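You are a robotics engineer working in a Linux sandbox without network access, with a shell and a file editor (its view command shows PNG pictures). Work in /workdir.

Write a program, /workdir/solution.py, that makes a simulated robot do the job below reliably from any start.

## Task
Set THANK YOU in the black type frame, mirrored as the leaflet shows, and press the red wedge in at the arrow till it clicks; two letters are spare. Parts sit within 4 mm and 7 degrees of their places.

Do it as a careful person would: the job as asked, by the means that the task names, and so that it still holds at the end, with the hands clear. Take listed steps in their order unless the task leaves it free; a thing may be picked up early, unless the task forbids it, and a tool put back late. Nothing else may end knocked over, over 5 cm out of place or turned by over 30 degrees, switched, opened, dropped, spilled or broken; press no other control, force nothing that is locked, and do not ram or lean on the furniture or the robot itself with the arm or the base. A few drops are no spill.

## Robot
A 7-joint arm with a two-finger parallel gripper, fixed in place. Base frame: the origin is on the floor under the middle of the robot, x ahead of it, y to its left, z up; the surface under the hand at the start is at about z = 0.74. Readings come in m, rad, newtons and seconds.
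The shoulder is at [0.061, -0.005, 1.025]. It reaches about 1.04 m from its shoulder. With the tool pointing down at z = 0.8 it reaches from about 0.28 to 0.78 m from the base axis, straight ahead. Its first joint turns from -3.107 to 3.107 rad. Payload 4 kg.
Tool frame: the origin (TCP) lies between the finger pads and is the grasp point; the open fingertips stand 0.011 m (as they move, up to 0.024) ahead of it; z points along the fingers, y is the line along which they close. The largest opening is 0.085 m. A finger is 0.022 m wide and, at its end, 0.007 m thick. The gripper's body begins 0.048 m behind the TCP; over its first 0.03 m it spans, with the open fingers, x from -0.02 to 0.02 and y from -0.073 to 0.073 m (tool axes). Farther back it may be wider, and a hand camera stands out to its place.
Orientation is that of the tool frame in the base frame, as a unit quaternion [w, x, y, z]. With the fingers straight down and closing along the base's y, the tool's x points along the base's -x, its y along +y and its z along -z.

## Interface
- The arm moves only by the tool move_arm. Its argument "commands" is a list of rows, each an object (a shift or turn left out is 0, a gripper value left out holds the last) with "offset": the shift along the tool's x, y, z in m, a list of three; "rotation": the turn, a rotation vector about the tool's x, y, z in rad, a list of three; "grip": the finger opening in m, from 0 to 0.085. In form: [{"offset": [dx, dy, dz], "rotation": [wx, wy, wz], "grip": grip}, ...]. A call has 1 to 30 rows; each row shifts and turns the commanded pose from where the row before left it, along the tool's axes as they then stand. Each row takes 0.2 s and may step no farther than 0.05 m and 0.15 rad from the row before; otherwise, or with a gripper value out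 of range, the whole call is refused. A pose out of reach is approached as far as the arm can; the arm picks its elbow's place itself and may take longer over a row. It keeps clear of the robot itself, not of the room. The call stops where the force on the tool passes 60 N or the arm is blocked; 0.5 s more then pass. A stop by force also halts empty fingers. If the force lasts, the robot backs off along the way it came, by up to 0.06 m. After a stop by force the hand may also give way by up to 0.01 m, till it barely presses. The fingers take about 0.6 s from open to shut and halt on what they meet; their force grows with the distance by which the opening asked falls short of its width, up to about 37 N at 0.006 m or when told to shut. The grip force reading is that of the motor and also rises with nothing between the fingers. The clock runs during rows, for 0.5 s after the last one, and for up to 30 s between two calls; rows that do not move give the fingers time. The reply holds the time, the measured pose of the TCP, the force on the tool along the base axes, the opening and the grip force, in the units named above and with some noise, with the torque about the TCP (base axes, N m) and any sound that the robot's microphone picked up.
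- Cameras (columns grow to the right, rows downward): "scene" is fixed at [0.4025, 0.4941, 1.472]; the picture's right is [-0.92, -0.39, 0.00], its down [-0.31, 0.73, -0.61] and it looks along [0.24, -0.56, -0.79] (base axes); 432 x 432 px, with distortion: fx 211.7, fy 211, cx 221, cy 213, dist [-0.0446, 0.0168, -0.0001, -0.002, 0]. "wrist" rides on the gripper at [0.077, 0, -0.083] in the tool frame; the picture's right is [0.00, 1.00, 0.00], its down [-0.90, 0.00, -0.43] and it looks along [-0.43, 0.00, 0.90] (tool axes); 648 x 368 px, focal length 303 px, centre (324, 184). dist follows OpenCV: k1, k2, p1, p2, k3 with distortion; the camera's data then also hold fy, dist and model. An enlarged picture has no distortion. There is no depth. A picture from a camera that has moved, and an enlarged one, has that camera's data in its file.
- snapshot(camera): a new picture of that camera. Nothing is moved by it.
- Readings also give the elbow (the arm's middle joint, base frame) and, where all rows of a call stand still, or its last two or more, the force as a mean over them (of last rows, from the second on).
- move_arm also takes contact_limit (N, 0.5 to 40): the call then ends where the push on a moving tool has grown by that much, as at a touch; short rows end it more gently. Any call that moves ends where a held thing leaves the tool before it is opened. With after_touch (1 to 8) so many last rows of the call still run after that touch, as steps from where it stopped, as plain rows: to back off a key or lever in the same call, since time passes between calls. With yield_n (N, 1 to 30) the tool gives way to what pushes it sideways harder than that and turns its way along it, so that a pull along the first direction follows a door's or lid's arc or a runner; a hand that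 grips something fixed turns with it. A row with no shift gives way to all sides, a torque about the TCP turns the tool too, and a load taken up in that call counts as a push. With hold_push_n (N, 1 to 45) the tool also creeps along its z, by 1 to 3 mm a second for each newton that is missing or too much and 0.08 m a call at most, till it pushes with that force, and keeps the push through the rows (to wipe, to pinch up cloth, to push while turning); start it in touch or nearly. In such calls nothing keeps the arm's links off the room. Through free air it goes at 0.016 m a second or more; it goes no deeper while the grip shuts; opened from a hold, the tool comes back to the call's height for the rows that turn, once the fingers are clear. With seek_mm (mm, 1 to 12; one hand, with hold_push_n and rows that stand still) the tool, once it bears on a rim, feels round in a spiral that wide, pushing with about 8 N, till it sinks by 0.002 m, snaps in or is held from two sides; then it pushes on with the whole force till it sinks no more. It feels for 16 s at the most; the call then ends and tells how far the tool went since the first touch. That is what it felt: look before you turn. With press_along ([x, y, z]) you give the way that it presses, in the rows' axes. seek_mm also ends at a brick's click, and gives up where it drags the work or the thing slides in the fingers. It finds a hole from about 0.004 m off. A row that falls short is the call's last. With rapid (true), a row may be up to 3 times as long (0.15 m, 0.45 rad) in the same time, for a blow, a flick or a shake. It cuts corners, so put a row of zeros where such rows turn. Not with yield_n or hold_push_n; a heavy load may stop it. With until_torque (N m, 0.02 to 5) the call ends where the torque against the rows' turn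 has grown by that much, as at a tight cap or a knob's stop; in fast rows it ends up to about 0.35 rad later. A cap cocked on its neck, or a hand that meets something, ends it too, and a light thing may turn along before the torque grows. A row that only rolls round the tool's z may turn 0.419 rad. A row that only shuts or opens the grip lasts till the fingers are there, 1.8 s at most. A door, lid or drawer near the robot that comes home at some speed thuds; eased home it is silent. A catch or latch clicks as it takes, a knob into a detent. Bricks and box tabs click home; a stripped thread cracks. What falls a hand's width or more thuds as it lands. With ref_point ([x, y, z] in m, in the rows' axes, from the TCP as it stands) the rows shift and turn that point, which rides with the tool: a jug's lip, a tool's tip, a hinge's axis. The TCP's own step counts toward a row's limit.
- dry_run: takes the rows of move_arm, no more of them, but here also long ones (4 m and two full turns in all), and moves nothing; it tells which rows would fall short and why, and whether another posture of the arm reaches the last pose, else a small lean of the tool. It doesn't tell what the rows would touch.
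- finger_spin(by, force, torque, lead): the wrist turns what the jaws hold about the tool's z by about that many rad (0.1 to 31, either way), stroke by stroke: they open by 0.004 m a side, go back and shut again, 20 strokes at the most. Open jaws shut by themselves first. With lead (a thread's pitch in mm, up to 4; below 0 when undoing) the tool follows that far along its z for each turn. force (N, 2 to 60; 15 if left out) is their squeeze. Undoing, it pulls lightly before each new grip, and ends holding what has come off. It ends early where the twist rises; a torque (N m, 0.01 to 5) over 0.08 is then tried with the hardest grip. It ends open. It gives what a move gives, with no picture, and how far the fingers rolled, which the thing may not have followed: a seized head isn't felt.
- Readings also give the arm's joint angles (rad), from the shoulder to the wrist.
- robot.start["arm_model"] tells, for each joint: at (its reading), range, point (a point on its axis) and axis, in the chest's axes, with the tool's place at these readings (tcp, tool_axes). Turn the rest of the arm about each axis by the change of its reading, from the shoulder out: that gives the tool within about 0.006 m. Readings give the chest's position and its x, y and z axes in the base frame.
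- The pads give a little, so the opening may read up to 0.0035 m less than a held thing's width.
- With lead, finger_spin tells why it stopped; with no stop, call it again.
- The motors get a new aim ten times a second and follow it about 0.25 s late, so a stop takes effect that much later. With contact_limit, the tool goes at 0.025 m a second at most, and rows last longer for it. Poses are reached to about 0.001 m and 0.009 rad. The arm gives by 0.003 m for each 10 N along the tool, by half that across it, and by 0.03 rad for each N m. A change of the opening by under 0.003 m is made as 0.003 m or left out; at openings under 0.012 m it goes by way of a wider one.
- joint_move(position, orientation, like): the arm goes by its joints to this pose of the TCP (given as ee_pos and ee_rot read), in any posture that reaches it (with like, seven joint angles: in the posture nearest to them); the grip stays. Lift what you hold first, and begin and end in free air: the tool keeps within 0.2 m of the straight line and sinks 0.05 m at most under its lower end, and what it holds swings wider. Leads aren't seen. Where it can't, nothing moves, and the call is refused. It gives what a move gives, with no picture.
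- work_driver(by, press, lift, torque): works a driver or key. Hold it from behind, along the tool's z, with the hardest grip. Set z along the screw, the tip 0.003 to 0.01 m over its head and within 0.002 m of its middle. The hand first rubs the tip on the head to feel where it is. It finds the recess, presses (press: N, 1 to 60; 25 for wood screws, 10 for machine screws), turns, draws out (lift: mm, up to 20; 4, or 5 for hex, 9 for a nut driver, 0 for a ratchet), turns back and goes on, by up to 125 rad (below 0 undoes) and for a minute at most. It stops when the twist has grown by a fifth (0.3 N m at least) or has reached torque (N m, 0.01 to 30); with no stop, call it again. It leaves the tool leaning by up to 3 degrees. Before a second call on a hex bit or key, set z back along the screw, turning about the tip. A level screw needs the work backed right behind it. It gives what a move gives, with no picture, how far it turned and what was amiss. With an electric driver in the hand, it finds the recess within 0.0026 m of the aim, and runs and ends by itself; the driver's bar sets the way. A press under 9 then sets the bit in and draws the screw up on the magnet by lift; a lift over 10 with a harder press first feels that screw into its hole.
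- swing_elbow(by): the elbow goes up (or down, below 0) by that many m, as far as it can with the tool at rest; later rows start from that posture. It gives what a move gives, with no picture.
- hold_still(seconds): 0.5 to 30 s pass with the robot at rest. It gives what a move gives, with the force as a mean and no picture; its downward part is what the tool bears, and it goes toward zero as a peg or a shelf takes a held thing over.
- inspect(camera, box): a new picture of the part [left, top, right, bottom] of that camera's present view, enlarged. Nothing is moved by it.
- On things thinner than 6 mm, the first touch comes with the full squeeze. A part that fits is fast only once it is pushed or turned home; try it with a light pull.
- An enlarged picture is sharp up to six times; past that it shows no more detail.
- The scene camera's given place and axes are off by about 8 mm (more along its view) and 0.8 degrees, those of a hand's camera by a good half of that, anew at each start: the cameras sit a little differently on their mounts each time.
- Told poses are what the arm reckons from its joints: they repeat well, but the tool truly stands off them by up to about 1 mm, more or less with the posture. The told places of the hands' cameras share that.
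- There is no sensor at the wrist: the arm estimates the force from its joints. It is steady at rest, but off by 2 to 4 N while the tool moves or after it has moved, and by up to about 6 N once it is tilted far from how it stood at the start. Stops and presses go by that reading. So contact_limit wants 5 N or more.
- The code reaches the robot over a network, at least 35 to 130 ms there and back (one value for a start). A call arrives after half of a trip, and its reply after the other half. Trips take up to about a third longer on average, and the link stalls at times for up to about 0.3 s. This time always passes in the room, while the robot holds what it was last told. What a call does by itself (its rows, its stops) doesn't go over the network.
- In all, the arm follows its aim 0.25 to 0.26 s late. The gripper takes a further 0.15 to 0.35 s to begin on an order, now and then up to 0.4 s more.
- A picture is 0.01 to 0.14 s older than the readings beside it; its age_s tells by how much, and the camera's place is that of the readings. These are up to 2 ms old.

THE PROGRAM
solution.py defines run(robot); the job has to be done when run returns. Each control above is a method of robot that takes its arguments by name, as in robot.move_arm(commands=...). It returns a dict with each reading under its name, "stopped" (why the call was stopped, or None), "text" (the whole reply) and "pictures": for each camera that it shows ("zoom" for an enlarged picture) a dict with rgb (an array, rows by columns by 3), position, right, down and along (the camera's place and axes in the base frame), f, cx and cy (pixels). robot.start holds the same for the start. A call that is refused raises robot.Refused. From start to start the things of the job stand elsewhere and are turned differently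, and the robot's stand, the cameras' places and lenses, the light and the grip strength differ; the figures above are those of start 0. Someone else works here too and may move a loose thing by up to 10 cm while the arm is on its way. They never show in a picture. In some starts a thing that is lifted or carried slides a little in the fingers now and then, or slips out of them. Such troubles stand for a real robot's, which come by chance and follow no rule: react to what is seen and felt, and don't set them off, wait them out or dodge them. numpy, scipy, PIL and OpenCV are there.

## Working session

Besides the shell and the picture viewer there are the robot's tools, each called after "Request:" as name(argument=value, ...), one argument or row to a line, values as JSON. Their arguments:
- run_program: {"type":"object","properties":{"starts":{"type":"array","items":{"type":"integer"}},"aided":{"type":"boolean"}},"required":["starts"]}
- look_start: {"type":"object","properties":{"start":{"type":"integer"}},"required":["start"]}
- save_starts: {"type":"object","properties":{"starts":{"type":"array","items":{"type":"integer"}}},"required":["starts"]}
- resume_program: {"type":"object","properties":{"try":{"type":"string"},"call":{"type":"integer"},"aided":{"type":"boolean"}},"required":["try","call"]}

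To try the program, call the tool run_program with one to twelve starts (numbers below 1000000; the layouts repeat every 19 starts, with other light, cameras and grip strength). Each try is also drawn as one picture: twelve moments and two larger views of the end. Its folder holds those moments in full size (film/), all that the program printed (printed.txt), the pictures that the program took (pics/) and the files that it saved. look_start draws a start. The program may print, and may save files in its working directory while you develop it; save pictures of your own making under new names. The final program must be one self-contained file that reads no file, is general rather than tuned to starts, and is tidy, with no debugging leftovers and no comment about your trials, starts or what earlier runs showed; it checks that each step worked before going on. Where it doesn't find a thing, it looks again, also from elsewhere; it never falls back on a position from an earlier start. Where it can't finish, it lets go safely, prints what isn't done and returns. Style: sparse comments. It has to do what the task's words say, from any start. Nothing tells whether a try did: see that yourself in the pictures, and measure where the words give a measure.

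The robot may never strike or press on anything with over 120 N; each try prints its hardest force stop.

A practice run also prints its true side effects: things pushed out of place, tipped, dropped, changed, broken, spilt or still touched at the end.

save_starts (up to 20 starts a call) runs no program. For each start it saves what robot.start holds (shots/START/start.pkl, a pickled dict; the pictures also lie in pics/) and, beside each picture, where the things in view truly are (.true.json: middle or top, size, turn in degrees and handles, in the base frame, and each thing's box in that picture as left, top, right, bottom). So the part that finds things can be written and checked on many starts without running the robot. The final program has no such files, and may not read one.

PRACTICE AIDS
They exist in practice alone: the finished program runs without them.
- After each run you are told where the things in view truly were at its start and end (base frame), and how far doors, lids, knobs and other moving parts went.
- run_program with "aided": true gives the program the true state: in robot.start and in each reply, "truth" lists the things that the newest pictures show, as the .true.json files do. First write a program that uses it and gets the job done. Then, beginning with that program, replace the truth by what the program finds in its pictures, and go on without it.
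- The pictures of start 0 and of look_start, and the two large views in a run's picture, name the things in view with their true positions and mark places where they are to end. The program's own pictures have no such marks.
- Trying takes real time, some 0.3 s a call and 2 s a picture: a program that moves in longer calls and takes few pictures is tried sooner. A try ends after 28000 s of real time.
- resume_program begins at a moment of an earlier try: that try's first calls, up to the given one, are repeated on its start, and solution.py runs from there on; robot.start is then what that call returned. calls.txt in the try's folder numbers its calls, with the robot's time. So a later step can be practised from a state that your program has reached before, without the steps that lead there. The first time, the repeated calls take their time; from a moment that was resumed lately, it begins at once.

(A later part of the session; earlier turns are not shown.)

```bash
cd /workdir; cat src/e_bench.py
```

```text
# ---------------------------------------------------------------- the bench: what lies where

class Bench:
    def __init__(self, robot):
        self.robot, self.arm = robot, Arm(robot)
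        self.lens, self.balance, self.biases = LENS, np.ones(3), []
        self.frame = None
        self.mat = pose(turn(-np.pi / 2 * EZ), (0.6, 0, TABLE_Z + 2 * MAT[2]))
        self.leaflet = []
        self.parts, self.suspects = [], []
        self.load = None        # the held part's kind and its pose in the tool frame

    @property
    def level(self):
        return self.mat[2, 3]

    def loose(self, kind):
        return [part for part in self.parts if part.kind == kind and part.slot is None]

    def things(self, but=None):
        boxes = [b for part in self.parts if part is not but for b in part.solid]
        return boxes + self.leaflet + ([] if self.frame is None else frame_solid(self.frame))

    def furniture(self):
        x, y, z = MAT
        return [box(self.mat, (-x, x), (-y, y), (-2 * z, 0)), box(self.mat, (-1, 1), (-1, 1), (-0.2, -2 * z))]

    def ground(self, point):
        if self.frame is not None and (abs(carry(inv(self.frame), point)[:2]) < INNER).all():
            return self.frame[2, 3]
        return self.level - (0 if (abs(carry(inv(self.mat), point)[:2]) < MAT[:2]).all() else 2 * MAT[2])

    def moving_solid(self, T):
        boxes = hand_solid(T, self.arm.gap)
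        return boxes + (solid(self.load[0], T @ self.load[1]) if self.load else [])

    def above(self, T, boxes, direction=EZ):
        """T, moved until the boxes that ride with it clear everything that lies on the mat."""
        low = min(corners(b)[:, 2].min() for b in boxes)
        return shifted(T, direction / direction[2] * max(0, self.level + 0.04 - low))

    def travel(self, goal, grip=None):
        arm = self.arm
        start = arm.aim
        obstacles = self.things() + [box(self.mat, (-1, 1), (-1, 1), (-0.2, 0.029))]
        bearing = (heading(start[:3, 3]) + heading(goal[:3, 3])) / 2
        routes = [[goal]]
        for z in max(start[2, 3], goal[2, 3]) + np.array([0.02, 0.08]):
            routes.append([shifted(T, (z - T[2, 3]) * EZ) for T in (start, goal)] + [goal])
        for radius, upright in itertools.product((0.6, 0.52), (False, True)):
            hub = radius * np.array([np.cos(bearing), np.sin(bearing), 0]) + (self.level + 0.17) * EZ
            yaws = [hand_angles(T)[0] - heading(T[:3, 3]) + bearing for T in (start, goal)]
            axes = [hand(yaw, *(hand_angles(T)[1:] * (not upright))) for yaw, T in zip(yaws, (start, goal))]
            routes.append([pose(R, hub) for R in axes] + [goal])

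        def fault(route):
            poses = [T for a, b in zip([start] + route, route) for T in arm.path(a, b)]
            room = min(clearance(self.moving_solid(T), obstacles) for T in poses)
            return max(0, 5 * MM - room) / MM + max(0, max(map(arm.strain, poses)) - 1.1)

        faults = []
        for route in routes:
            faults.append(fault(route))
            if faults[-1] == 0:
                break
        if min(faults) > 5:
            raise Trouble("no free way")
        arm.go(*routes[int(np.argmin(faults))], grip=grip, pause=1)
        arm.raise_elbow()
        if apart(arm.at, goal)[0] > 0.006 or apart(arm.at, goal)[1] > 0.04:
            arm.repose(goal)

    # ------------------------------------------------------------ looking

    def snap(self, target=None, zoom=1):
        if zoom == 1:
            picture = self.robot.snapshot(camera="wrist")["pictures"]["wrist"]
        else:
            known = self.robot.start["pictures"]["wrist"]
            size = np.array(known["rgb"].shape[1::-1])
            x, y, z = carry(inv(self.arm.at @ self.lens), target)
            half = size / 2 / zoom
            middle = np.clip(np.array([x, y]) / z * known["f"] + (known["cx"], known["cy"]), half, size - half)
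            picture = self.robot.inspect(camera="wrist", box=[*(middle - half).tolist(), *(middle + half).tolist()])
            picture = picture["pictures"]["zoom"]
        axes = Rotation.from_matrix(np.array([picture[k] for k in ("right", "down", "along")]).T)
        told = pose(axes.as_matrix(), picture["position"]) @ inv(LENS)
        self.biases.append(np.r_[(self.arm.at - told)[:3, 3], rotvec(self.arm.at @ inv(told))])
        return picture, told, self.arm.gap

    def develop(self, picture, told, gap):
        """A view placed in the same coordinates as the arm's own readings."""
        return View(picture, nudged(told, np.mean(self.biases[:12], axis=0)), self.lens, gap, self.balance)

    def view(self, target=None, zoom=1):
        return self.develop(*self.snap(target, zoom))

    def aimed(self, target, distance, R):
        return pose(R, target - R @ (self.lens[:3, 3] + self.lens[:3, 2] * distance))

    def face(self, target, distance, direction=-EZ):
        """Takes the camera to where it sees the target as nearly along direction as the arm can."""
        arm, options = self.arm, []
        for yaw, tilt, d in itertools.product(np.arange(-8, 9) * 0.3, np.arange(-3, 8) * 0.15,
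                                              (distance, distance + 0.05)):
            T = self.aimed(target, d, hand(heading(target) + yaw, tilt))
            off = np.arccos(np.clip((T @ self.lens)[:3, 2] @ unit(direction), -1, 1))
            turning = abs(hand_angles(T) - hand_angles(arm.aim)).sum()
            options.append((off + 0.05 * turning + 4 * (d - distance), T))
        obstacles = self.things() + [box(self.mat, (-1, 1), (-1, 1), (-0.2, 0.029))]
        for _, T in sorted(options, key=lambda option: option[0]):
            if (arm.strain(T) < 0.75 and clearance(hand_solid(T, 0.085), obstacles) > 0.012
                    and not hidden((T @ self.lens)[:3, 3], target[None], self.leaflet)[0]):
                return self.travel(T, grip=0.085)
        raise Trouble("no place to look from")

    def find_frame(self):
        places = [(0.58, y) for y in (0, -0.22, 0.22)] + [(0.5, y) for y in (0.35, 0, -0.35)]
        for x, y in places if self.frame is None else [self.frame[:2, 3]] + places:
            target = np.array([x, y, self.level])
            self.face(target, 0.32)
            view = self.view()
            view.balance = self.balance = white_balance(view.rgb)
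            guess = spot_frame(view, plane(pose(p=target + (PLATE + WALL) * EZ), (0.24, 0.36), 2 * MM))
            if guess is not None:
                return guess, view
        raise Trouble("the frame is not to be seen")

    def calibrate(self):
        guess, _ = self.find_frame()
        bearing, shots = heading(guess[:3, 3]), []
        for yaw, tilt, distance, aside in ((-1.57, 0, 0.2, 0), (-1.57, 0.7, 0.21, 0), (0, 0.1, 0.25, 0.11),
                                           (0, 0.1, 0.25, -0.11), (1.57, 0.7, 0.21, 0), (1.57, 0, 0.2, 0)):
            self.travel(self.aimed(guess[:3, 3] + aside * EY, distance, hand(bearing + yaw, tilt)))
            shots.append(self.snap())
        lens, frame, miss = calibrate([self.develop(*shot) for shot in shots], guess)
        if miss > 0.25 * MM:
            raise Trouble("the views of the frame disagree")
        self.lens, self.frame = lens, frame
        self.mat = pose(self.mat[:3, :3], frame[:3, 3] - PLATE * EZ)
        self.leaflet = [self.leaflet_solid(self.mat @ pose(p=(0, MAT[1], 0)), 0.3)]

    def leaflet_solid(self, foot, half_width):
        leaning = foot @ pose(turn(-0.45 * EX), (0, 0, -2 * MAT[2]))
        return box(leaning, (-half_width, half_width), (0, 0.2), (0, 0.32))

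    def map_bench(self, views):
        """Measures the mat and the foot of the leaflet behind it."""
        grid = plane(self.mat, (0.6, 0.35))
        green = np.any([(v.tones(grid)[0] < -0.35) & v.covers(grid) for v in views], axis=0)
        pixels = max(blobs(green, grid, 7, 1000), key=lambda blob: blob[0].sum())[0]
        middle, (w, h), angle = cv2.minAreaRect(grid[pixels][:, :2].astype(np.float32))
        yaw = np.radians(angle) + (np.pi / 2 if h > w else 0)
        self.mat = pose(turn((yaw % np.pi - np.pi) * EZ), (*middle, self.level))
        behind = self.mat @ pose(p=(0, MAT[1] + 0.035, -2 * MAT[2]))
        grid, feet = plane(behind, (0.32, 0.035)), []
        for view in views:
            red, blue, _ = view.tones(grid)
            paper = cv2.erode(((abs(red) < 0.15) & (blue > -0.08)).astype(np.uint8), np.ones((3, 9))) > 0
            rows = paper.argmax(0)
            feet += [grid[rows[c], c] for c in np.flatnonzero(view.covers(grid).all(0) & (rows > 2))]
        if len(feet) > 200:
            x, y, _ = carry(inv(behind), feet).T
            line = np.array([0, np.median(y)])
            for width in (0.008, 0.004, 0.002):
                near = abs(y - np.polyval(line, x)) < width
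                line = np.polyfit(x[near], y[near], 1)
            middle = np.percentile(x[near], [1, 99]).mean()
            foot = behind @ pose(turn(line[0] * EZ), (middle, np.polyval(line, middle) - 2 * MM, 2 * MAT[2]))
            self.leaflet = [self.leaflet_solid(foot, 0.22)]

    def survey(self, attempt):
        direction = [-EZ, EX / 2 - EZ, EY / 2 - EZ, -EY / 2 - EZ][attempt % 4]
        views, shift = [], 0.05 * (attempt % 2)
        for x, y in ((-0.3, 0.08), (0, 0.08), (0.3, 0.08), (0.3, -0.15), (0, -0.15), (-0.3, -0.15)):
            self.face(carry(self.mat, (x * (1 + 4 * shift), y - shift, 0)), 0.3, direction)
            views.append(self.view())
        if attempt == 0:
            self.map_bench(views)
        self.suspects = []
        for view in views:
            self.observe(view)

    def rested(self, views, part, blockers):
        """The same part, set flat on what is under it if the pictures agree with that."""
        R = levelled(part.T, top_side(part.T))
        z = self.ground(part.centre) + rise(part.kind, R)
        if abs(z - part.centre[2]) > (0.012 if len(views) == 1 else 0.002):
            return part
        flat = judge(views, part.kind, pose(R, views[-1].lift(part.centre, z)), blockers, reaches=(2, 1.2, 1),
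                     give=FLAT)
        tilt = apart(pose(R), pose(part.T[:3, :3]))[1]
        agrees = flat.score > 0.8 * part.score if len(views) == 1 else tilt < 0.04
        return flat if agrees else part

    def observe(self, view):
        """Brings the list of loose parts up to date with one picture."""
        for part in [part for part in self.parts if part.slot is None]:
            others = self.things(part)
            if view.sees(corners(part.solid[0]), others)[CORNERS @ part.T[2, :3] > 0].all():
                again = judge([view], part.kind, part.T, others)
                if again.score < 0.3:
                    self.parts.remove(part)
        self.suspects = [s for s in self.suspects if not view.sees(s[1][None], self.things())[0]]
        grid = plane(self.mat, (0.53, 0.32))
        red, blue, bright = view.tones(grid)

        def unexplained():
            known = [Box(T, half + 2.5 * MM) for part in self.parts for T, half in part.solid]
            return view.covers(grid, known + self.leaflet + frame_solid(self.frame)[1:] * 0 + self.arrow())

        for pixels, middle, yaw, length in list(blobs((red > 0.13) & unexplained(), grid, 3, 50)):
            ground, blockers, shade = self.ground(view.lift(middle, self.level + 0.015)), self.things(), np.median(red[pixels])
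            if shade > 0.55 and pixels.sum() > 450:
                part = read_shape([view], "wedge", middle, [yaw], ground, blockers)
            elif length > 0.11:
                part = read_shape([view], "bar", middle, [yaw], ground, blockers)
            elif length < 0.045:
                part = read_glyph(view, middle, ground, blockers)
            else:
                continue
            whole = view.sees(corners(part.solid[0])).mean() > 0.7
            taken = any(np.linalg.norm(other.centre - part.centre) < 0.012 for other in self.parts)
            if part.score > GOOD and whole and not taken:
                self.parts.append(self.rested([view], part, blockers))
        free = unexplained() & view.covers(grid, [Box(T, half + 3 * MM) for T, half in frame_solid(self.frame)[1:]])
        border = (abs(carry(inv(self.mat), grid)[..., :2]) - MAT[:2]).max(-1)
        table = free & (border > 0.008)
        warmth, odd = red - 1.55 * blue, np.zeros_like(table)
        for _ in range(2):
            contrast = (warmth - local_mean(warmth, table & ~odd) + 0.3 * (local_mean(bright, table & ~odd) - bright))
            odd = table & (contrast > 0.09)
        odd |= free & (border < -0.003) & (red > -0.3) & ((blue < -0.15) | (red > 0.13))
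        for pixels, middle, _, length in blobs(odd, grid, 11, 200):
            point = view.lift(middle, self.ground(middle) + 0.012)
            if length < 0.16 and all(np.linalg.norm(point - s[1]) > 0.03 for s in self.suspects):
                on_table = table[pixels].mean() > 0.5
                self.suspects.append((np.median(contrast[pixels]) if on_table else 1, point))
        self.suspects.sort(key=lambda suspect: suspect[0])

    def arrow(self):
        return [box(self.frame, (-0.013, 0.013), (-0.071, -0.051), (WALL - MM, WALL))]

    def nearest(self, point, within):
        near = [part for part in self.parts if part.slot is None and np.linalg.norm(part.centre - point) < within]
        return min(near, key=lambda part: np.linalg.norm(part.centre - point), default=None)

    def examine(self, point, kind=None):
        """A close look at what lies at a point. Gives the part there, if any, and the views of it."""
        zoom = 2.2 if kind in GLYPHS else 1.5
        self.face(point, 0.21)
        views = [self.view(point, zoom)]
        self.observe(views[0])
        part = self.nearest(point, 0.025)
        if part is not None and part.kind in GLYPHS and part.score > 0.6:
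            return part, views
        along = EX if part is None else part.T[:3, 0]
        along = unit(along * (1, 1, 0) + 1e-3 * EX)
        for side in (1, -1):
            self.face(point, 0.2, side * along + np.cross(EZ, along) / 4 - 1.3 * EZ)
            views.append(self.view(point, zoom))
        if part is not None:
            self.parts.remove(part)
        blockers, ground = self.things(), self.ground(point)
        if part is None:
            tries = [read_glyph(views[0], point, ground, blockers)]
            tries += [read_shape(views, k, point, np.arange(8) * np.pi / 8, ground, blockers)
                      for k in ("block", "bar", "wedge")]
        else:
            tries = [part]
        part = best(polish(views, judge(views, p.kind, p.T, blockers), blockers, 25) for p in tries)
        if part.kind not in GLYPHS:
            part = right_way_up(views, part, blockers)
        if part.score < GOOD or self.nearest(part.centre, 0.012):
            return None, views
        if part.kind == "block":
            part = self.inked_side(views, part, blockers)
        part = self.rested(views, part, blockers)
        self.parts.append(part)
        return part, views

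    def inked_side(self, views, part, blockers):
        """Turns a blank block's pose so that its z points to the side with the letter."""
        choices = []
        for T in (part.T, part.T @ pose(turn(np.pi * EX))):
            face = T @ pose(p=(BLOCK[2] + RELIEF / 2) * EZ)
            seen_from = list(views)
            if abs(T[2, 2]) < 0.6:
                self.face(face[:3, 3], 0.2, -T[:3, 2] - 0.8 * EZ)
                seen_from.append(self.view(face[:3, 3], 2.2))
            square, view = max(((unit(v.eye - face[:3, 3]) @ T[:3, 2], v) for v in seen_from), key=lambda s: s[0])
            choices.append((ink(view, plane(face, (0.008, 0.011))).mean() if square > 0.25 else 0.15, T))
        part = Part("block", max(choices, key=lambda choice: choice[0])[1], part.score)
        if part.T[2, 2] > 0.6:
            read = read_glyph(views[0], part.centre + 0.012 * EZ, part.centre[2] - BLOCK[2], blockers)
            return polish(views, judge(views, read.kind, read.T, blockers), blockers, 25)
        return part

    def find(self, kind):
        """A loose part of this kind, or a block whose letter does not show, seen from close by."""
        surveys = 0
        for _ in range(40):
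            known = self.loose(kind) or (self.loose("block") if kind in GLYPHS else [])
            if known:
                expected = min(known, key=lambda part: self.arm.strain(pose(hand(0), part.centre)))
                self.parts.remove(expected)
                part, views = self.examine(expected.centre, expected.kind)
                if part is not None and (part.kind == kind or part.kind == "block" and kind in GLYPHS):
                    return part, views
                if not self.loose(kind):
                    self.face(expected.centre, 0.3)
                    self.observe(self.view())
            elif self.suspects:
                self.examine(self.suspects.pop()[1])
            elif surveys < 4:
                surveys += 1
                self.survey(surveys)
            else:
                break
        raise LookupError(f"{kind} is not to be found")

    def track_frame(self, view):
        """Follows the frame, which is loose on the mat; tells how far it has moved."""
        held = solid(self.load[0], view.tool @ self.load[1]) if self.load else []
        blockers = [b for part in self.parts for b in part.solid] + held
        frame, found = fit([view], "frame", self.frame, blockers, give=FLAT)
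        if found < 0.5:
            guess, view = self.find_frame()
            frame, found = fit([view], "frame", guess, reaches=(6, 4, 3, 2, 1.2), give=FLAT)
        change, moved = frame @ inv(self.frame), apart(frame, self.frame)[0]
        for part in self.parts:
            if part.slot is not None:
                part.T = change @ part.T
        self.frame = frame
        return moved
```

```bash
cd /workdir; cat src/f_handling.py src/g_job.py
```

```text
# ---------------------------------------------------------------- taking, turning over and putting down

PAD = 11 * MM       # half the width of a finger
DEPTH = {"bar": 6.5 * MM, "wedge": 8 * MM}
Grasp = namedtuple("Grasp", "cost T width opening up top")


def turns_needed(kind, top):
    """Quarter turns that a part with this side up still needs; a bar is too long to roll directly."""
    if kind == "bar":
        return int(abs(top) @ (1, 2, 0))
    return int(1 - top[2])


class Handler(Bench):
    def grasps(self, part, purpose):
        """Free and reachable grasps, the best first: to 'set' in the frame, 'turn' over or 'move'."""
        R, half, found = part.T[:3, :3], half_size(part.kind), []
        obstacles = self.things(part) + self.furniture()
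        tilts = {"set": [0], "turn": [-0.65, -0.785, 0.785, 0.92], "move": np.arange(-6, 7) * 0.15}[purpose]
        for axis, sign, tilt in itertools.product(range(3), (1, -1), tilts):
            if half[axis] > 0.035 or abs(R[2, axis]) > 0.72:
                continue
            top = top_side(R * (np.arange(3) != axis))
            y, up = sign * R[:, axis], R @ top
            x = np.cross(up, y)
            axes, height = np.c_[x, y, -up] @ turn(tilt * EY), half @ abs(top)
            tip, new_top = top * max(2.5 * MM + PAD * abs(np.sin(tilt)) - height, -3 * MM), top
            if purpose == "set":
                if axis != 1 or turns_needed(part.kind, top):
                    continue
                tip = top * (height - DEPTH.get(part.kind, 6.5 * MM))
            elif purpose == "turn":
                new_top = (-np.sign(tilt) * x @ R).round()
                if turns_needed(part.kind, new_top) >= turns_needed(part.kind, top):
                    continue
                tip = tip + new_top * max(2.5 * MM + PAD * np.cos(tilt) - half @ abs(new_top), -3 * MM)
            width = 2 * half[axis]
            for raised, spare in itertools.product(np.arange(0, 16, 3) * MM, (11 * MM, 5 * MM)):
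                T = pose(axes, carry(part.T, tip) + raised * up - tip_length(width) * axes[:, 2])
                hover = self.above(T, hand_solid(T, width) + part.solid, up)
                strain = max(self.arm.strain(T), self.arm.strain(hover))
                if strain > 1 or tip @ top + raised - PAD * abs(np.sin(tilt)) > height - 3 * MM:
                    break
                swept = [b for t in (0, 0.25, 0.6, 1) for b in hand_solid(T + t * (hover - T), width + spare)]
                room = min(clearance(swept, obstacles), clearance(hand_solid(T, width)[:2], obstacles))
                if room > 1.2 * MM and clearance(swept, self.leaflet) > 5 * MM:
                    cost = (strain ** 2 + 0.5 * abs(tilt) * (purpose == "move") + raised / 0.01 + 0.3 * (spare < 0.01)
                            + 0.04 * abs(hand_angles(T) - hand_angles(self.arm.aim)).sum() - 60 * min(room, 0.005))
                    found.append(Grasp(cost, T, width, width + spare, up, new_top))
                    break
        return sorted(found, key=lambda grasp: grasp.cost)

    def next_grasps(self, part):
        return self.grasps(part, "turn" if turns_needed(part.kind, top_side(part.T)) else "set")

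    def free_place(self, kind, held, top, gap, near, but=None):
        """Where on the mat to put a held part down, with that side up and ready for its next step."""
        obstacles = self.things(but) + [Box(pose(p=s[1]), np.full(3, 0.02)) for s in self.suspects if s[0] == 1]
        base = levelled(np.eye(3), top) if top[2] > -1 else turn(np.pi * EX)
        options = []
        for x, y, yaw in itertools.product(np.arange(-11, 12) * 0.03, np.arange(-5, 4) * 0.025,
                                           np.arange(12) * np.pi / 6):
            T = self.mat @ pose(turn(yaw * EZ) @ base, (x, y, rise(kind, base)))
            reach = abs(np.linalg.norm(T[:2, 3]) - 0.56)
            options.append((3 * reach + np.linalg.norm(T[:3, 3] - near) + 0.15 * abs((T @ inv(held))[:2, 2] @ unit(T[:2, 3])), T))
        options.sort(key=lambda option: option[0])
        for room, ease in ((0.025, 0.5), (0.012, 0.9)):
            for _, T in options:
                boxes, tool = solid(kind, T), T @ inv(held)
                if ((abs(carry(inv(self.mat), corners(boxes[0]))[:, :2]) < MAT[:2] - 0.012).all()
                        and self.arm.strain(tool) < ease and clearance(boxes, obstacles) > room
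                        and clearance(hand_solid(tool, gap), obstacles) > room / 3
                        and clearance(hand_solid(tool, gap)[2:], self.furniture()) > 3 * MM):
                    after, kept = Part(kind, T), self.parts
                    self.parts = [part for part in kept if part is not but]
                    ready = any(self.arm.strain(g.T) < ease and g.opening - g.width > 0.01
                                for g in self.next_grasps(after))
                    self.parts = kept
                    if ready:
                        return T
        return None

    def holding(self, width):
        return abs(self.arm.gap - width) < 3.2 * MM and self.arm.reply["grasp_force"] > 6

    def take(self, part, views, grasp):
        arm = self.arm
        hover = self.above(grasp.T, hand_solid(grasp.T, grasp.width), grasp.up)
        self.travel(hover, grip=grasp.opening)
        view, blockers = self.view(part.centre, 1.4 if part.kind == "bar" else 2.5), self.things(part)
        both = views + [view]
        now = self.rested(both, judge(both, part.kind, part.T, blockers, reaches=(3, 2, 1.2, 1)), blockers)
        alone = judge([view], part.kind, now.T, blockers, reaches=(1,))
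        if alone.score < 0.3 or apart(now.T, part.T)[0] > 0.006:
            raise Trouble(f"{part.kind} is no longer where it was")
        T = now.T @ inv(part.T) @ grasp.T
        part.T = now.T
        arm.settle(shifted(T, grasp.up * 0.016))
        arm.go(T, step=0.005, contact_limit=8)
        if apart(arm.at, T)[0] > 2 * MM:
            raise Trouble(f"the fingers do not get down round {part.kind}")
        arm.grip(max(0, grasp.width - 0.01))
        if not self.holding(grasp.width):
            raise Trouble(f"the fingers missed {part.kind}")
        held = inv(arm.at) @ part.T
        k = abs(held[1, :3]).argmax()
        square = Rotation.align_vectors([EY * np.sign(held[1, k])], [held[:3, k]])[0].as_matrix()
        self.load = part.kind, pose(square @ held[:3, :3], held[:3, 3] * (1, 0, 1))
        self.parts.remove(part)
        arm.go(self.above(arm.aim, self.moving_solid(arm.aim), grasp.up), step=0.015)

    def check_load(self):
        """Measures how the part sits in the fingers."""
        kind, held = self.load
        if not self.holding(2 * half_size(kind) @ abs(held[1, :3])):
            raise Trouble(f"{kind} has slipped out")
        view = self.view(carry(self.arm.at, held[:3, 3]), 1 if kind == "bar" else 3.2)
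        options = dict(give=PINCHED, axes=view.tool[:3, :3])
        seen = judge([view], kind, view.tool @ held, [], reaches=(2, 1.2, 1), **options)
        if seen.score < 0.6:
            for x, z, pitch in itertools.product((-4, 0, 4), (0, 4), (-0.3, 0, 0.3)):
                start = view.tool @ nudged(held, np.array([x * MM, 0, z * MM, 0, pitch, 0]))
                seen = best([seen, judge([view], kind, start, [], **options)])
        if seen.score < 0.3:
            raise Trouble(f"{kind} is not to be seen in the fingers")
        off, angle = apart(inv(view.tool) @ seen.T, held)
        if off > 0.9 * MM or angle > 0.03:
            self.load = kind, inv(view.tool) @ seen.T

    def let_go(self, spare):
        """Opens, rises clear and gives the part, noted where it was left."""
        arm, (kind, held) = self.arm, self.load
        part = Part(kind, arm.at @ held)
        arm.grip(arm.gap + spare)
        self.load = None
        self.parts.append(part)
        clear = max(0, corners(part.solid[0])[:, 2].max() - self.level - 0.028)
        arm.go(shifted(self.above(arm.aim, self.moving_solid(arm.aim)), clear * EZ), step=0.015, pause=1)
        return part

    def put_down(self, place):
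        arm = self.arm
        T = place @ inv(self.load[1])
        self.travel(self.above(T, self.moving_solid(T)))
        self.check_load()
        T = place @ inv(self.load[1])
        arm.settle(shifted(T, 0.03 * EZ))
        arm.go(shifted(T, -0.3 * MM * EZ), step=0.005, contact_limit=7)
        return self.let_go(0.01)

    def prepare(self, part, views):
        """One step towards a part that stands upright and can be taken from straight above."""
        for purpose in ("turn", "move"):
            for grasp in self.grasps(part, purpose)[:4]:
                place = self.free_place(part.kind, inv(grasp.T) @ part.T, grasp.top, grasp.width + 0.01,
                                        part.centre, part)
                if place is not None:
                    self.take(part, views, grasp)
                    return self.put_down(place)
        raise Trouble(f"{part.kind} cannot be taken where it lies")

    def recover(self):
        """After a mishap: leaves the hand empty and clear of everything."""
        arm = self.arm
        arm.move(pause=2)
        if self.load:
            kind, held = self.load
            if arm.gap > 0.008 and arm.reply["grasp_force"] > 6:
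                arm.go(self.above(arm.aim, self.moving_solid(arm.aim)), step=0.01)
                place = self.free_place(kind, held, top_side(arm.at @ held), arm.gap + 0.01, arm.at[:3, 3])
                T = arm.aim if place is None else place @ inv(held)
                self.travel(self.above(T, self.moving_solid(T)))
                arm.move(shifted(T, -0.003 * EZ), step=0.005, contact_limit=7)
                self.let_go(0.01)
            else:
                T = arm.at @ held
                self.parts.append(Part(kind, shifted(T, (self.ground(T[:3, 3]) + 0.01 - T[2, 3]) * EZ)))
                self.load = None
        elif arm.reply["grasp_force"] > 6:
            arm.grip(arm.gap + 0.006)
        arm.move(self.above(arm.aim, self.moving_solid(arm.aim)), step=0.01)


# ---------------------------------------------------------------- the job

Slot = namedtuple("Slot", "kind x y")


def slots():
    """The parts' places in the frame, in the leaflet's order."""
    y, out = INNER[1], []
    for row in ROWS:
        out += [Slot(kind, (i - 2) * 2 * BLOCK[0], y - BLOCK[1]) for i, kind in enumerate(row)]
        y -= 2 * BLOCK[1]
        out.append(Slot("bar", 0, y - BAR[1]))
        y -= 2 * BAR[1]
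    return out + [Slot("wedge", 0, (y - INNER[1]) / 2)]


class Setter(Handler):
    def in_frame(self, part):
        return inv(self.frame) @ part.T

    def misfit(self, part, slot):
        """How far a part is from its place: the shift in the frame's axes, and the angle."""
        T = self.in_frame(part)
        turns = [np.eye(3)] + [turn(np.pi * EZ)] * (slot.kind in SAME_UPSIDE_DOWN)
        turns += [R @ turn(np.pi * EX) for R in turns if slot.kind == "bar"]
        return (T[:3, 3] - (slot.x, slot.y, half_size(slot.kind)[2]),
                min(np.linalg.norm(rotvec(T[:3, :3] @ R)) for R in turns))

    def tool_for(self, x, y, z, pitch=0.0):
        """The tool pose that holds the load at x, y in the frame, z over its floor."""
        kind, held = self.load
        turns = [np.eye(3)] + [turn(np.pi * EZ)] * (kind in SAME_UPSIDE_DOWN)
        if kind == "bar" and held[2, 2] > 0:
            turns = [R @ turn(np.pi * EX) for R in turns]
        poses = [self.frame @ pose(turn(pitch * EY) @ R, (x, y, z + half_size(kind)[2])) @ inv(held) for R in turns]
        return min(poses, key=lambda T: abs(hand_angles(T)[0] - hand_angles(self.arm.aim)[0]))

    def hover(self, x, y):
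        """Brings the load over the frame, and measures both again."""
        for _ in range(3):
            self.travel(self.tool_for(x, y, 0.035))
            self.check_load()
            if self.track_frame(self.view()) < 3 * MM:
                break
        tool = self.tool_for(x, y, 0)
        if tool[2, 2] > -np.cos(0.25) or self.fingers_over_floor(tool) > 2 * half_size(self.load[0])[2] - 2.5 * MM:
            raise Trouble(f"{self.load[0]} has slid too far in the fingers")

    def fingers_over_floor(self, tool):
        return min(corners(b)[:, 2].min() for b in finger_solid(tool, self.arm.gap)[:2]) - self.frame[2, 3]

    def lowest(self, clear):
        """How low the load can go while the fingertips stay above this height."""
        return max(0, clear + 0.8 * MM - self.fingers_over_floor(self.tool_for(0, 0, 0)))

    def lower(self, *goals):
        self.arm.go(*goals, step=0.003, contact_limit=8, pause=1)
        if self.arm.at[2, 3] - goals[-1][2, 3] > 1.3 * MM:
            raise Trouble(f"{self.load[0]} does not go down")

    def insert_block(self, slot):
        """Lowers a block beside its place, then slides it against its neighbour and the row's back."""
        row = [self.in_frame(p)[0, 3] for p in self.parts if p.slot and p.slot.y == slot.y and p.slot.x < slot.x]
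        x = -INNER[0] + (2 * len(row) + 1) * BLOCK[0]
        last, y, lean = len(row) == 4, slot.y, 1.3 * MM
        self.hover(x + 4 * MM, y - 3 * MM)
        z = self.lowest(WALL if slot.y > 0 else 2 * BAR[2])
        slide = WALL + 2.5 * MM if last else z + 1.5 * MM
        self.arm.settle(self.tool_for(x + 4 * MM, y - 3 * MM, 0.027))
        self.lower(self.tool_for(x + 4 * MM, y - 3 * MM, slide))
        self.arm.go(self.tool_for(x - lean, y - 3 * MM, slide), step=0.003)
        if last:
            self.lower(self.tool_for(x - 0.5 * MM, y - 3 * MM, z + 1.5 * MM))
        self.lower(self.tool_for(x - 0.5 * MM, y + 0.7 * MM, z + 1.5 * MM), self.tool_for(x - 0.3 * MM, y + 0.3 * MM, z))
        return self.let_go(0.005)

    def insert_bar(self, slot):
        """Dips one end in and slides it against the side, so that the other end clears."""
        y, pitch = slot.y - 10.5 * MM, -0.06
        self.hover(4 * MM, y)
        z = self.lowest(0 if slot.y > 0 else WALL)
        self.arm.settle(self.tool_for(4 * MM, y, 0.03, pitch))
        self.lower(self.tool_for(4 * MM, y, WALL - MM, pitch))
        self.arm.go(self.tool_for(-2 * MM, y, WALL - MM, pitch), step=0.002)
        self.arm.go(self.tool_for(-0.8 * MM, y, WALL - MM, pitch))
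        self.lower(self.tool_for(-0.5 * MM, y, WALL - 6 * MM, pitch), self.tool_for(0, y, z))
        return self.let_go(0.004)

    def insert_wedge(self, slot):
        self.hover(slot.x, slot.y)
        self.arm.settle(self.tool_for(slot.x, slot.y, 0.02))
        self.arm.move(self.tool_for(slot.x, slot.y, self.lowest(2 * BAR[2])), step=0.003, contact_limit=8)
        return self.let_go(0.005)

    def fingertips(self, x, y, z):
        """The tool pose with the shut fingertips at this point of the frame, their flats facing along y."""
        poses = [self.frame @ pose(hand(yaw), (x, y, z + tip_length(0))) for yaw in (0, np.pi)]
        return min(poses, key=lambda T: abs(hand_angles(T)[0] - hand_angles(self.arm.aim)[0]))

    def push_bar(self, part, slot):
        """Closes the bar up against the row behind it."""
        arm, y = self.arm, self.in_frame(part)[1, 3] - BAR[1] - 7 * MM - 3 * MM
        z = 2.5 * MM if y - 7 * MM > -INNER[1] + 2 * MM else WALL + 1.2 * MM
        self.travel(self.fingertips(0, y, 0.036), grip=0)
        arm.settle(self.fingertips(0, y, 0.026))
        arm.go(self.fingertips(0, y, z), step=0.004, contact_limit=8)
        arm.go(self.fingertips(0, slot.y - BAR[1] - 7 * MM + 2.5 * MM, z), step=0.002, pause=1)
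        arm.go(self.fingertips(0, slot.y - BAR[1] - 7 * MM - 2 * MM, z), self.fingertips(0, y, 0.036), step=0.01)
        part.T = self.frame @ pose(self.in_frame(part)[:3, :3], (0, slot.y, BAR[2]))

    def press_wedge(self, part):
        arm, (x, y, z) = self.arm, self.in_frame(part)[:3, 3]
        self.travel(self.fingertips(x, y, 0.04), grip=0)
        arm.settle(self.fingertips(x, y, z + WEDGE[2] + 3 * MM))
        arm.move(self.fingertips(x, y, 2 * WEDGE[2] - 0.014), step=0.002, contact_limit=35)
        clicked = "click" in arm.reply["text"]
        arm.aim = arm.at
        arm.go(self.fingertips(x, y, 0.04), step=0.01)
        return clicked

    def measure(self, parts):
        """Measures parts in the frame from two sides; those not found are forgotten."""
        target, views = np.mean([part.centre for part in parts], axis=0), []
        for side in (-1, 1):
            self.face(target, 0.19, carry(pose(self.frame[:3, :3]), (side * 0.4, 0.35, -1)))
            views.append(self.view(target, 1.3))
            self.track_frame(views[-1])
        for part in parts:
            now = judge(views, part.kind, part.T, self.things(part), reaches=(3, 2, 1.2, 1))
            part.T, part.score = now.T, now.score

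    def seated(self, part, slot, slack=(3 * MM, 2.5 * MM, 1.5 * MM)):
        shift, angle = self.misfit(part, slot)
        return part.score > 0.3 and (abs(shift) < slack).all() and angle < 0.09

    def fill(self, slot):
        """One go at a slot; it may end with the part only turned over or brought nearer."""
        part, views = self.find(slot.kind)
        grasps = self.grasps(part, "set") if part.kind == slot.kind else []
        if not grasps:
            return self.prepare(part, views)
        self.take(part, views, grasps[0])
        part = {"bar": self.insert_bar, "wedge": self.insert_wedge}.get(slot.kind, self.insert_block)(slot)
        self.measure([part])
        if slot.kind == "bar" and self.seated(part, slot, (3 * MM, 15 * MM, 2 * MM)):
            for _ in range(3):
                self.push_bar(part, slot)
                self.measure([part])
                if self.seated(part, slot, (3 * MM, 1.3 * MM, 2 * MM)):
                    break
        if slot.kind == "wedge" and self.seated(part, slot, (3.5 * MM, 3 * MM, 9 * MM)):
            self.press_wedge(part)
            self.measure([part])
        if self.seated(part, slot):
            part.slot = slot

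    def set_all(self):
        self.calibrate()
        self.survey(0)
        for slot in slots():
            for _ in range(12):
                try:
                    self.fill(slot)
                except Trouble as trouble:
                    print(f"{slot.kind}: {trouble}")
                    self.recover()
                if any(part.slot is slot for part in self.parts):
                    break
            else:
                raise LookupError(f"{slot.kind} could not be set")


def run(robot):
    setter = Setter(robot)
    setter.set_all()
```

```bash
cd /workdir; cut -c1-260 runs/009_start1/log.txt | head -220; cat runs/009_start1/printed.txt | tail -40
```

```text
[18] calibrate frame [615.48  65.35 755.32] yaw -90.01 lens [ 5.6   2.71 -9.54] bal [0.98 1.   1.  ] (0.6s)
[30] map_bench mat [614.98  65.35 750.32] yaw -90.00 leaf [ 798.96  259.85  740.32  799.02 -180.15  740.32] (0.6s)
[30] survey bar0.61 U0.82 N0.80 H0.82 V0.80 K0.80 heart0.86 heart0.86 wedge0.83 E0.82 O0.83 A0.76 T0.81 bar0.81 Y0.83 suspects [(0.17, [0.87, 0.3]), (0.23, [0.79, -0.11])] (8.5s)
[32] examine K [0.71 0.18 0.76] -> K@[710.51 184.98 760.32] top[0 0 1] yaw83 tilt0 s0.85 nv1 (0.7s)
[39] take K@[710.57 184.84 760.33] top[0 0 1] yaw83 tilt0 s0.85 ang [83.  0.  0.] w30 o41 gap30.0 strain0.35 (0.1s)
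[41]   load [-0.23  0.34  0.08] [-0.   0.5  0. ] s0.69  
[45]      tip [-44.59  34.6   15.66] err [0.77 0.54 0.31] F [-0.6 -0.2  0.2]
[46]      tip [-49.25  34.36  15.56] err [1.37 0.33 0.21] F [2.4 1.4 1. ]
[47]      tip [-49.22  36.7   13.76] err [ 0.47 -0.57 -0.09] F [-0.2 -2.1  0.6]
[51] track_frame moved 1.9 [615.41  63.45] -90.14 (0.0s)
[54] track_frame moved 1.9 [615.27  65.39] -90.10 (0.0s)
[54] measure K [-48.91  36.77  10.7 ] rot[0.4 0.4 0. ] s0.78 (0.3s)
[56] examine N [0.69 0.42 0.76] -> N@[684.94 422.5  760.32] top[0 0 1] yaw16 tilt0 s0.85 nv1 (0.8s)
[63] take N@[684.93 422.32 760.32] top[0 0 1] yaw16 tilt0 s0.85 ang [16. 17.  0.] w30 o41 gap30.0 strain0.11 (0.1s)
[65]   load [-0.19  0.3   0.32] [ 0.   0.5 -0. ] s0.80  
[71] put_down N@[490.53 275.86 760.31] top[0 0 1] yaw-60 tilt0 s0.00 (0.1s)
[73] examine N [0.49 0.28 0.76] -> N@[490.17 275.78 760.32] top[0 0 1] yaw120 tilt0 s0.88 nv1 (0.8s)
[79] take N@[490.11 275.95 760.33] top[0 0 1] yaw120 tilt0 s0.88 ang [-60.  -0.  -0.] w30 o41 gap30.0 strain0.00 (0.1s)
[81]   load [-0.36  0.32 -0.14] [ 0.   0.8 -0. ] s0.65  
[86]      tip [-20.99  33.87  15.97] err [ 0.34 -0.06  0.31] F [-1.3 -0.3  0.8]
[87]      tip [-25.12  34.67  15.87] err [1.54 0.64 0.21] F [ 1.5  0.5 -0.5]
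[88]      tip [-25.19  36.8   15.67] err [ 0.54 -0.46  1.51] F [ 1.5 -3.6 -0.3]
[88]   EXC fill Trouble('N does not go down')
[93]   !! move_arm stopped in row 9: the force on the tool changed by as much as was asked; the commanded pose now lies on the ro [] [0.5407, 0.1842, 0.7889] [-1.2, 0.6, 2.0]
[96] recover  (0.3s)
[99] examine N [0.54 0.18 0.76] -> N@[540.88 184.33 760.32] top[0 0 1] yaw120 tilt0 s0.88 nv1 (0.8s)
[105] take N@[541.16 184.29 760.33] top[0 0 1] yaw119 tilt0 s0.88 ang [120.   0.   0.] w30 o41 gap30.0 strain0.00 (0.2s)
[107]   load [-0.53  0.36  0.41] [-0.  1.  0.] s0.67  
[110]      tip [-21.39  34.18  15.17] err [-0.43  0.21  0.41] F [-1.2  0.1  0.1]
[111]      tip [-25.33  33.97  15.57] err [0.87 0.01 0.81] F [ 1.7 -0.9 -0.4]
[112]      tip [-25.07  36.57  14.47] err [ 0.16 -0.59  1.21] F [ 0.71 -3.9   1.5 ]
[119] track_frame moved 0.6 [615.34  65.66] -89.99 (0.3s)
[121] track_frame moved 0.7 [615.95  65.38] -90.10 (0.0s)
[121] measure N [-24.5   36.76   9.65] rot[  -0.8   -0.3 -179.7] s0.70 (0.6s)
[123] examine A [ 0.7  -0.2   0.76] -> A@[ 700.72 -204.22  760.32] top[0 0 1] yaw-2 tilt0 s0.87 nv1 (0.7s)
[132] take A@[ 700.35 -204.23  760.33] top[0 0 1] yaw-2 tilt0 s0.87 ang [-2. -0. -0.] w30 o41 gap30.0 strain0.25 (0.1s)
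[135]   load [-0.37  0.3   0.74] [ 0.  1. -0.] s0.64  
[136] track_frame moved 0.7 [615.39  65.82] -90.06 (0.0s)
[140]      tip [ 2.91 33.68 15.17] err [-0.04 -0.29  0.11] F [-0.2 -0.6  1.1]
[141]      tip [-0.92 34.08 15.07] err [1.36 0.11 0.01] F [ 3.  -0.5  0.1]
[142]      tip [-0.72 36.81 13.77] err [ 0.66 -0.49  0.21] F [ 1.5 -2.5 -0.3]
[148] track_frame moved 1.0 [615.61  64.82] -90.02 (0.4s)
[151] track_frame moved 2.4 [613.36  65.68] -89.75 (0.0s)
[151] measure A [-0.74 38.92 10.25] rot[ 0.3  0.4 -0.3] s0.71 (0.6s)
[153] examine H [0.65 0.22 0.76] -> H@[650.3  219.39 760.32] top[0 0 1] yaw89 tilt0 s0.86 nv1 (0.5s)
[161] take H@[650.12 219.57 760.33] top[0 0 1] yaw89 tilt0 s0.86 ang [-91.  -0.   0.] w30 o41 gap30.0 strain0.00 (0.1s)
[163]   load [2.03 0.01 4.29] [-0.  4.  0.] s0.00  
[164] track_frame moved 2.2 [615.55  65.64] -90.13 (0.0s)
[166]      tip [26.73 34.01 14.17] err [ 0.19 -0.09 -0.39] F [-0.5 -0.3  0.7]
[167]      tip [22.5  34.4  14.87] err [1.19 0.3  0.31] F [ 0.9  0.2 -0.8]
[168]      tip [22.46 36.96 13.47] err [ 0.18 -0.4   0.41] F [ 0.8 -2.2  0.3]
[174] track_frame moved 2.4 [613.17  65.72] -90.03 (0.0s)
[174] measure H [24.72 38.71 10.25] rot[  0.4  -0.7 177.9] s0.74 (0.3s)
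[176] examine T [ 0.7  -0.13  0.76] -> T@[ 700.2  -125.48  760.32] top[0 0 1] yaw-26 tilt0 s0.86 nv1 (0.7s)
[184] take T@[ 700.05 -125.69  760.32] top[0 0 1] yaw-26 tilt0 s0.86 ang [-26.  -0.   0.] w30 o41 gap30.0 strain0.00 (0.1s)
[186]   load [-0.18  0.33  0.28] [-0.   0.8  0. ] s0.61  
[189] track_frame moved 2.8 [615.93  65.26] -90.07 (0.4s)
[189]   EXC fill Trouble('T has slid too far in the fingers')
[191] recover  (0.0s)
[202] examine T [0.62 0.09 0.77] -> block@[642.19 115.37 747.08] top[1 0 0] yaw-96 tilt37 s0.61 nv3 (16.7s)
[202]   EXC fill Trouble('block cannot be taken where it lies')
[204] recover  (0.0s)
[213] examine block [0.64 0.12 0.75] -> K@[652.3  114.16 765.32] top[0 0 1] yaw-90 tilt0 s0.00 nv3 (13.6s)
[222] examine None [0.6  0.02 0.77] -> block@[601.01  18.55 772.85] top[ 0  0 -1] yaw-7 tilt36 s0.81 nv3 (17.1s)
[229] examine block [0.6  0.02 0.77] -> block@[601.02  18.61 772.79] top[ 0  0 -1] yaw173 tilt35 s0.85 nv3 (20.2s)
[235] take block@[601.01  18.62 772.79] top[ 0  0 -1] yaw173 tilt35 s0.85 ang [-97. -10.   0.] w24 o35 gap24.0 strain0.00 (0.1s)
[238]   load [-0.08  0.31  2.34] [-0.  -0.8 -0. ] s0.91 CHANGED [-0.08  0.31  2.34]
[242] put_down block@[ 541.72 -114.53  765.74] top[ 0 -1  0] yaw-180 tilt1 s0.00 (0.1s)
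[254] examine block [ 0.54 -0.12  0.77] -> block@[ 541.27 -115.57  765.32] top[0 1 0] yaw0 tilt0 s0.63 nv3 (17.5s)
[261] take block@[ 541.19 -115.5   765.33] top[0 1 0] yaw-0 tilt0 s0.63 ang [-90. -37.   0.] w24 o35 gap24.0 strain0.00 (0.2s)
[265]   load [-0.35  0.47  0.93] [ 0.  -0.3  0. ] s0.76 CHANGED [-0.35  0.47  0.93]
[271] put_down block@[ 515.22 -234.67  760.18] top[0 0 1] yaw150 tilt1 s0.00 (0.2s)
[273] examine block [ 0.52 -0.23  0.76] -> T@[ 514.74 -234.73  760.32] top[0 0 1] yaw150 tilt0 s0.80 nv1 (0.9s)
[282] take T@[ 514.24 -234.32  760.33] top[0 0 1] yaw150 tilt0 s0.80 ang [-30.  -0.  -0.] w30 o41 gap30.0 strain0.00 (0.2s)
[284]   load [ 0.77  0.32 -0.09] [-0.   0.6  0. ] s0.72  
[287] track_frame moved 0.7 [615.76  65.95] -90.14 (0.3s)
[287]   EXC fill Trouble('T has slid too far in the fingers')
[289] recover  (0.0s)
[297] examine T [0.61 0.04 0.77] -> None nv3 (19.9s)
[310] examine None [0.64 0.02 0.77] -> block@[638.6  14.9 771.3] top[0 1 0] yaw172 tilt29 s0.47 nv3 (20.0s)
[319] examine block [0.64 0.01 0.77] -> T@[635.83  16.43 773.36] top[-1  0  0] yaw-89 tilt29 s0.59 nv3 (19.2s)
[326] take T@[635.72  16.52 773.66] top[-1  0  0] yaw-89 tilt29 s0.59 ang [-97. -17.   5.] w30 o41 gap30.0 strain0.00 (0.2s)
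[329]   load [-0.94  0.18  1.89] [-0.  -2.3 -0. ] s0.74 CHANGED [-0.94  0.18  1.89]
[335] put_down T@[ 540.17 -113.72  759.09] top[0 0 1] yaw-90 tilt1 s0.00 (0.1s)
[337] examine T [ 0.54 -0.11  0.76] -> T@[ 540.27 -113.25  760.32] top[0 0 1] yaw-90 tilt0 s0.88 nv1 (0.8s)
[343] take T@[ 540.3  -113.02  760.33] top[0 0 1] yaw-90 tilt0 s0.88 ang [-90.   0.   0.] w30 o41 gap30.0 strain0.00 (0.1s)
[345]   load [ 4.68 -0.08  3.27] [ 0. 16.  0.] s0.10  
[350]      tip [50.1  34.77 25.96] err [-0.04  0.81 -0.59] F [-0.2  0.1  0.5]
[351]      tip [45.13 34.03 26.06] err [ 0.26  0.09 -0.49] F [ 2.6   0.81 -0.2 ]
[352]   !! move_arm stopped in row 6: the force on the tool changed by as much as was asked; the commanded pose now lies on the ro [] [0.6503, 0.0198, 0.7993] [0.6, -1.6, 0.7]
[352]      tip [45.7  35.1  20.36] err [0.06 1.   5.81] F [1.6 0.6 0.7]
[352]   EXC fill Trouble("stopped in row 6: the force on the tool changed by as much as was asked; the commanded pose now lies on the row's line, as far along as the tool got")
[356]   !! move_arm stopped in row 9: the force on the tool changed by as much as was asked; the commanded pose now lies on the ro [] [0.5397, -0.115, 0.7872] [0.9, 0.5, 0.6]
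[359] recover  (0.3s)
[361] examine T [ 0.54 -0.12  0.76] -> T@[ 539.43 -115.84  760.32] top[0 0 1] yaw-90 tilt0 s0.88 nv1 (0.8s)
[369] take T@[ 539.44 -115.66  760.33] top[0 0 1] yaw-90 tilt0 s0.88 ang [-90.   0.   0.] w30 o41 gap30.0 strain0.00 (0.2s)
[371]   load [-0.13  0.28  0.27] [-0.   0.9 -0. ] s0.64  
[374]   !! move_arm stopped in row 5: the force on the tool changed by as much as was asked; the commanded pose now lies on the ro [] [0.6492, 0.0152, 0.8157] [0.1, 0.6, 0.1]
[374]      tip [50.   33.81 36.76] err [-0.57 -0.3   9.41] F [-0.6  0.1  0.1]
[374]   EXC fill Trouble("stopped in row 5: the force on the tool changed by as much as was asked; the commanded pose now lies on the row's line, as far along as the tool got")
[378]   !! move_arm stopped in row 9: the force on the tool changed by as much as was asked; the commanded pose now lies on the ro [] [0.54, -0.1144, 0.7877] [-0.2, 0.7, 1.7]
[381] recover  (0.4s)
[383] examine T [ 0.54 -0.12  0.76] -> T@[ 539.7  -115.    760.32] top[0 0 1] yaw-90 tilt0 s0.87 nv1 (0.7s)
[391] take T@[ 539.58 -114.85  760.33] top[0 0 1] yaw-90 tilt0 s0.87 ang [-90.   0.  -0.] w30 o41 gap30.0 strain0.00 (0.1s)
[393]   load [0.14 0.26 0.49] [ 0.   1.1 -0. ] s0.63  
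[397]   !! move_arm stopped in row 5: the force on the tool changed by as much as was asked; the commanded pose now lies on the ro [] [0.6505, 0.0136, 0.8157] [1.5, 1.8, -0.8]
[397]      tip [51.94 34.89 36.76] err [0.3  0.83 9.41] F [-1.8  1.5 -0.8]
[397]   EXC fill Trouble("stopped in row 5: the force on the tool changed by as much as was asked; the commanded pose now lies on the row's line, as far along as the tool got")
[401]   !! move_arm stopped in row 5: the held thing left the tool; the commanded pose is now the measured one [] [0.5396, -0.1153, 0.8084] [0.5, -0.3, -0.2]
[404] recover  (0.3s)
[406] examine T [ 0.54 -0.12  0.78] -> T@[ 541.76 -114.78  760.32] top[0 0 1] yaw-90 tilt0 s0.86 nv1 (0.8s)
[412] take T@[ 541.65 -114.52  760.33] top[0 0 1] yaw-90 tilt0 s0.86 ang [-90.   0.   0.] w30 o41 gap30.0 strain0.00 (0.1s)
[414]   load [-0.04  0.26  0.52] [-0.   1.1 -0. ] s0.62  
[415] track_frame moved 0.5 [615.67  65.08] -90.13 (0.0s)
[417]   !! move_arm stopped in row 5: the force on the tool changed by as much as was asked; the commanded pose now lies on the ro [] [0.65, 0.0144, 0.8153] [0.7, 1.0, 0.3]
[417]      tip [50.53 34.45 36.36] err [-0.08  0.45  9.91] F [-1.   0.7  0.3]
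[417]   EXC fill Trouble("stopped in row 5: the force on the tool changed by as much as was asked; the commanded pose now lies on the row's line, as far along as the tool got")
[421]   !! move_arm stopped in row 9: the force on the tool changed by as much as was asked; the commanded pose now lies on the ro [] [0.5391, -0.1142, 0.7869] [0.2, 0.0, 2.0]
[424] recover  (0.3s)
[426] examine T [ 0.54 -0.12  0.76] -> T@[ 539.15 -114.68  760.32] top[0 0 1] yaw-90 tilt0 s0.88 nv1 (0.8s)
[434] take T@[ 539.09 -114.55  760.33] top[0 0 1] yaw-90 tilt0 s0.88 ang [-90.   0.   0.] w30 o41 gap30.0 strain0.00 (0.2s)
[436]   load [0.03 0.29 0.47] [ 0.   0.6 -0. ] s0.64  
[439]   !! move_arm stopped in row 5: the force on the tool changed by as much as was asked; the commanded pose now lies on the ro [] [0.6496, 0.0133, 0.8155] [1.3, -0.3, 0.4]
[439]      tip [52.18 33.99 36.57] err [0.66 0.12 9.51] F [0.3 1.3 0.4]
[439]   EXC fill Trouble("stopped in row 5: the force on the tool changed by as much as was asked; the commanded pose now lies on the row's line, as far along as the tool got")
[443]   !! move_arm stopped in row 9: the force on the tool changed by as much as was asked; the commanded pose now lies on the ro [] [0.5398, -0.1146, 0.7874] [0.4, 0.9, 1.2]
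[446] recover  (0.3s)
[448] examine T [ 0.54 -0.11  0.76] -> T@[ 539.78 -114.09  760.32] top[0 0 1] yaw-90 tilt0 s0.87 nv1 (0.8s)
[454] take T@[ 539.62 -114.02  760.32] top[0 0 1] yaw-90 tilt0 s0.87 ang [-90.   0.   0.] w30 o41 gap30.0 strain0.00 (0.1s)
[456]   load [0.04 0.32 0.28] [-0.   1.1  0. ] s0.61  
[460]   !! move_arm stopped in row 5: the force on the tool changed by as much as was asked; the commanded pose now lies on the ro [] [0.6508, 0.0139, 0.8158] [0.6, 0.2, 0.6]
[460]      tip [51.55 35.26 36.87] err [0.27 1.22 9.51] F [-0.2  0.6  0.6]
[460]   EXC fill Trouble("stopped in row 5: the force on the tool changed by as much as was asked; the commanded pose now lies on the row's line, as far along as the tool got")
[464]   !! move_arm stopped in row 9: the force on the tool changed by as much as was asked; the commanded pose now lies on the ro [] [0.5394, -0.1157, 0.7876] [0.2, -0.1, 1.3]
[467] recover  (0.3s)
N: N does not go down
T: T has slid too far in the fingers
T: block cannot be taken where it lies
T: T has slid too far in the fingers
T: stopped in row 6: the force on the tool changed by as much as was asked; the commanded pose now lies on the row's line, as far along as the tool got
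T: stopped in row 5: the force on the tool changed by as much as was asked; the commanded pose now lies on the row's line, as far along as the tool got
T: stopped in row 5: the force on the tool changed by as much as was asked; the commanded pose now lies on the row's line, as far along as the tool got
T: stopped in row 5: the force on the tool changed by as much as was asked; the commanded pose now lies on the row's line, as far along as the tool got
T: stopped in row 5: the force on the tool changed by as much as was asked; the commanded pose now lies on the row's line, as far along as the tool got
T: stopped in row 5: the force on the tool changed by as much as was asked; the commanded pose now lies on the row's line, as far along as the tool got
Traceback (most recent call last):
  File "solution.py", line 1453, in run
    try: _run(_R(robot))
         ~~~~^^^^^^^^^^^
  File "solution.py", line 1383, in run
    setter.set_all()
    ~~~~~~~~~~~~~~^^
  File "solution.py", line 1378, in set_all
    raise LookupError(f"{slot.kind} could not be set")
LookupError: T could not be set

During handling of the above exception, another exception occurred:

Traceback (most recent call last):
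  File "solution.py", line 1455, in run
    _pk.dump(_views,open('views.pkl','wb'))
    ~~~~~~~~^^^^^^^^^^^^^^^^^^^^^^^^^^^^^^^
_pickle.PicklingError: Can't pickle <class '<run_path>.Box'>: import of module '<run_path>' failed
```

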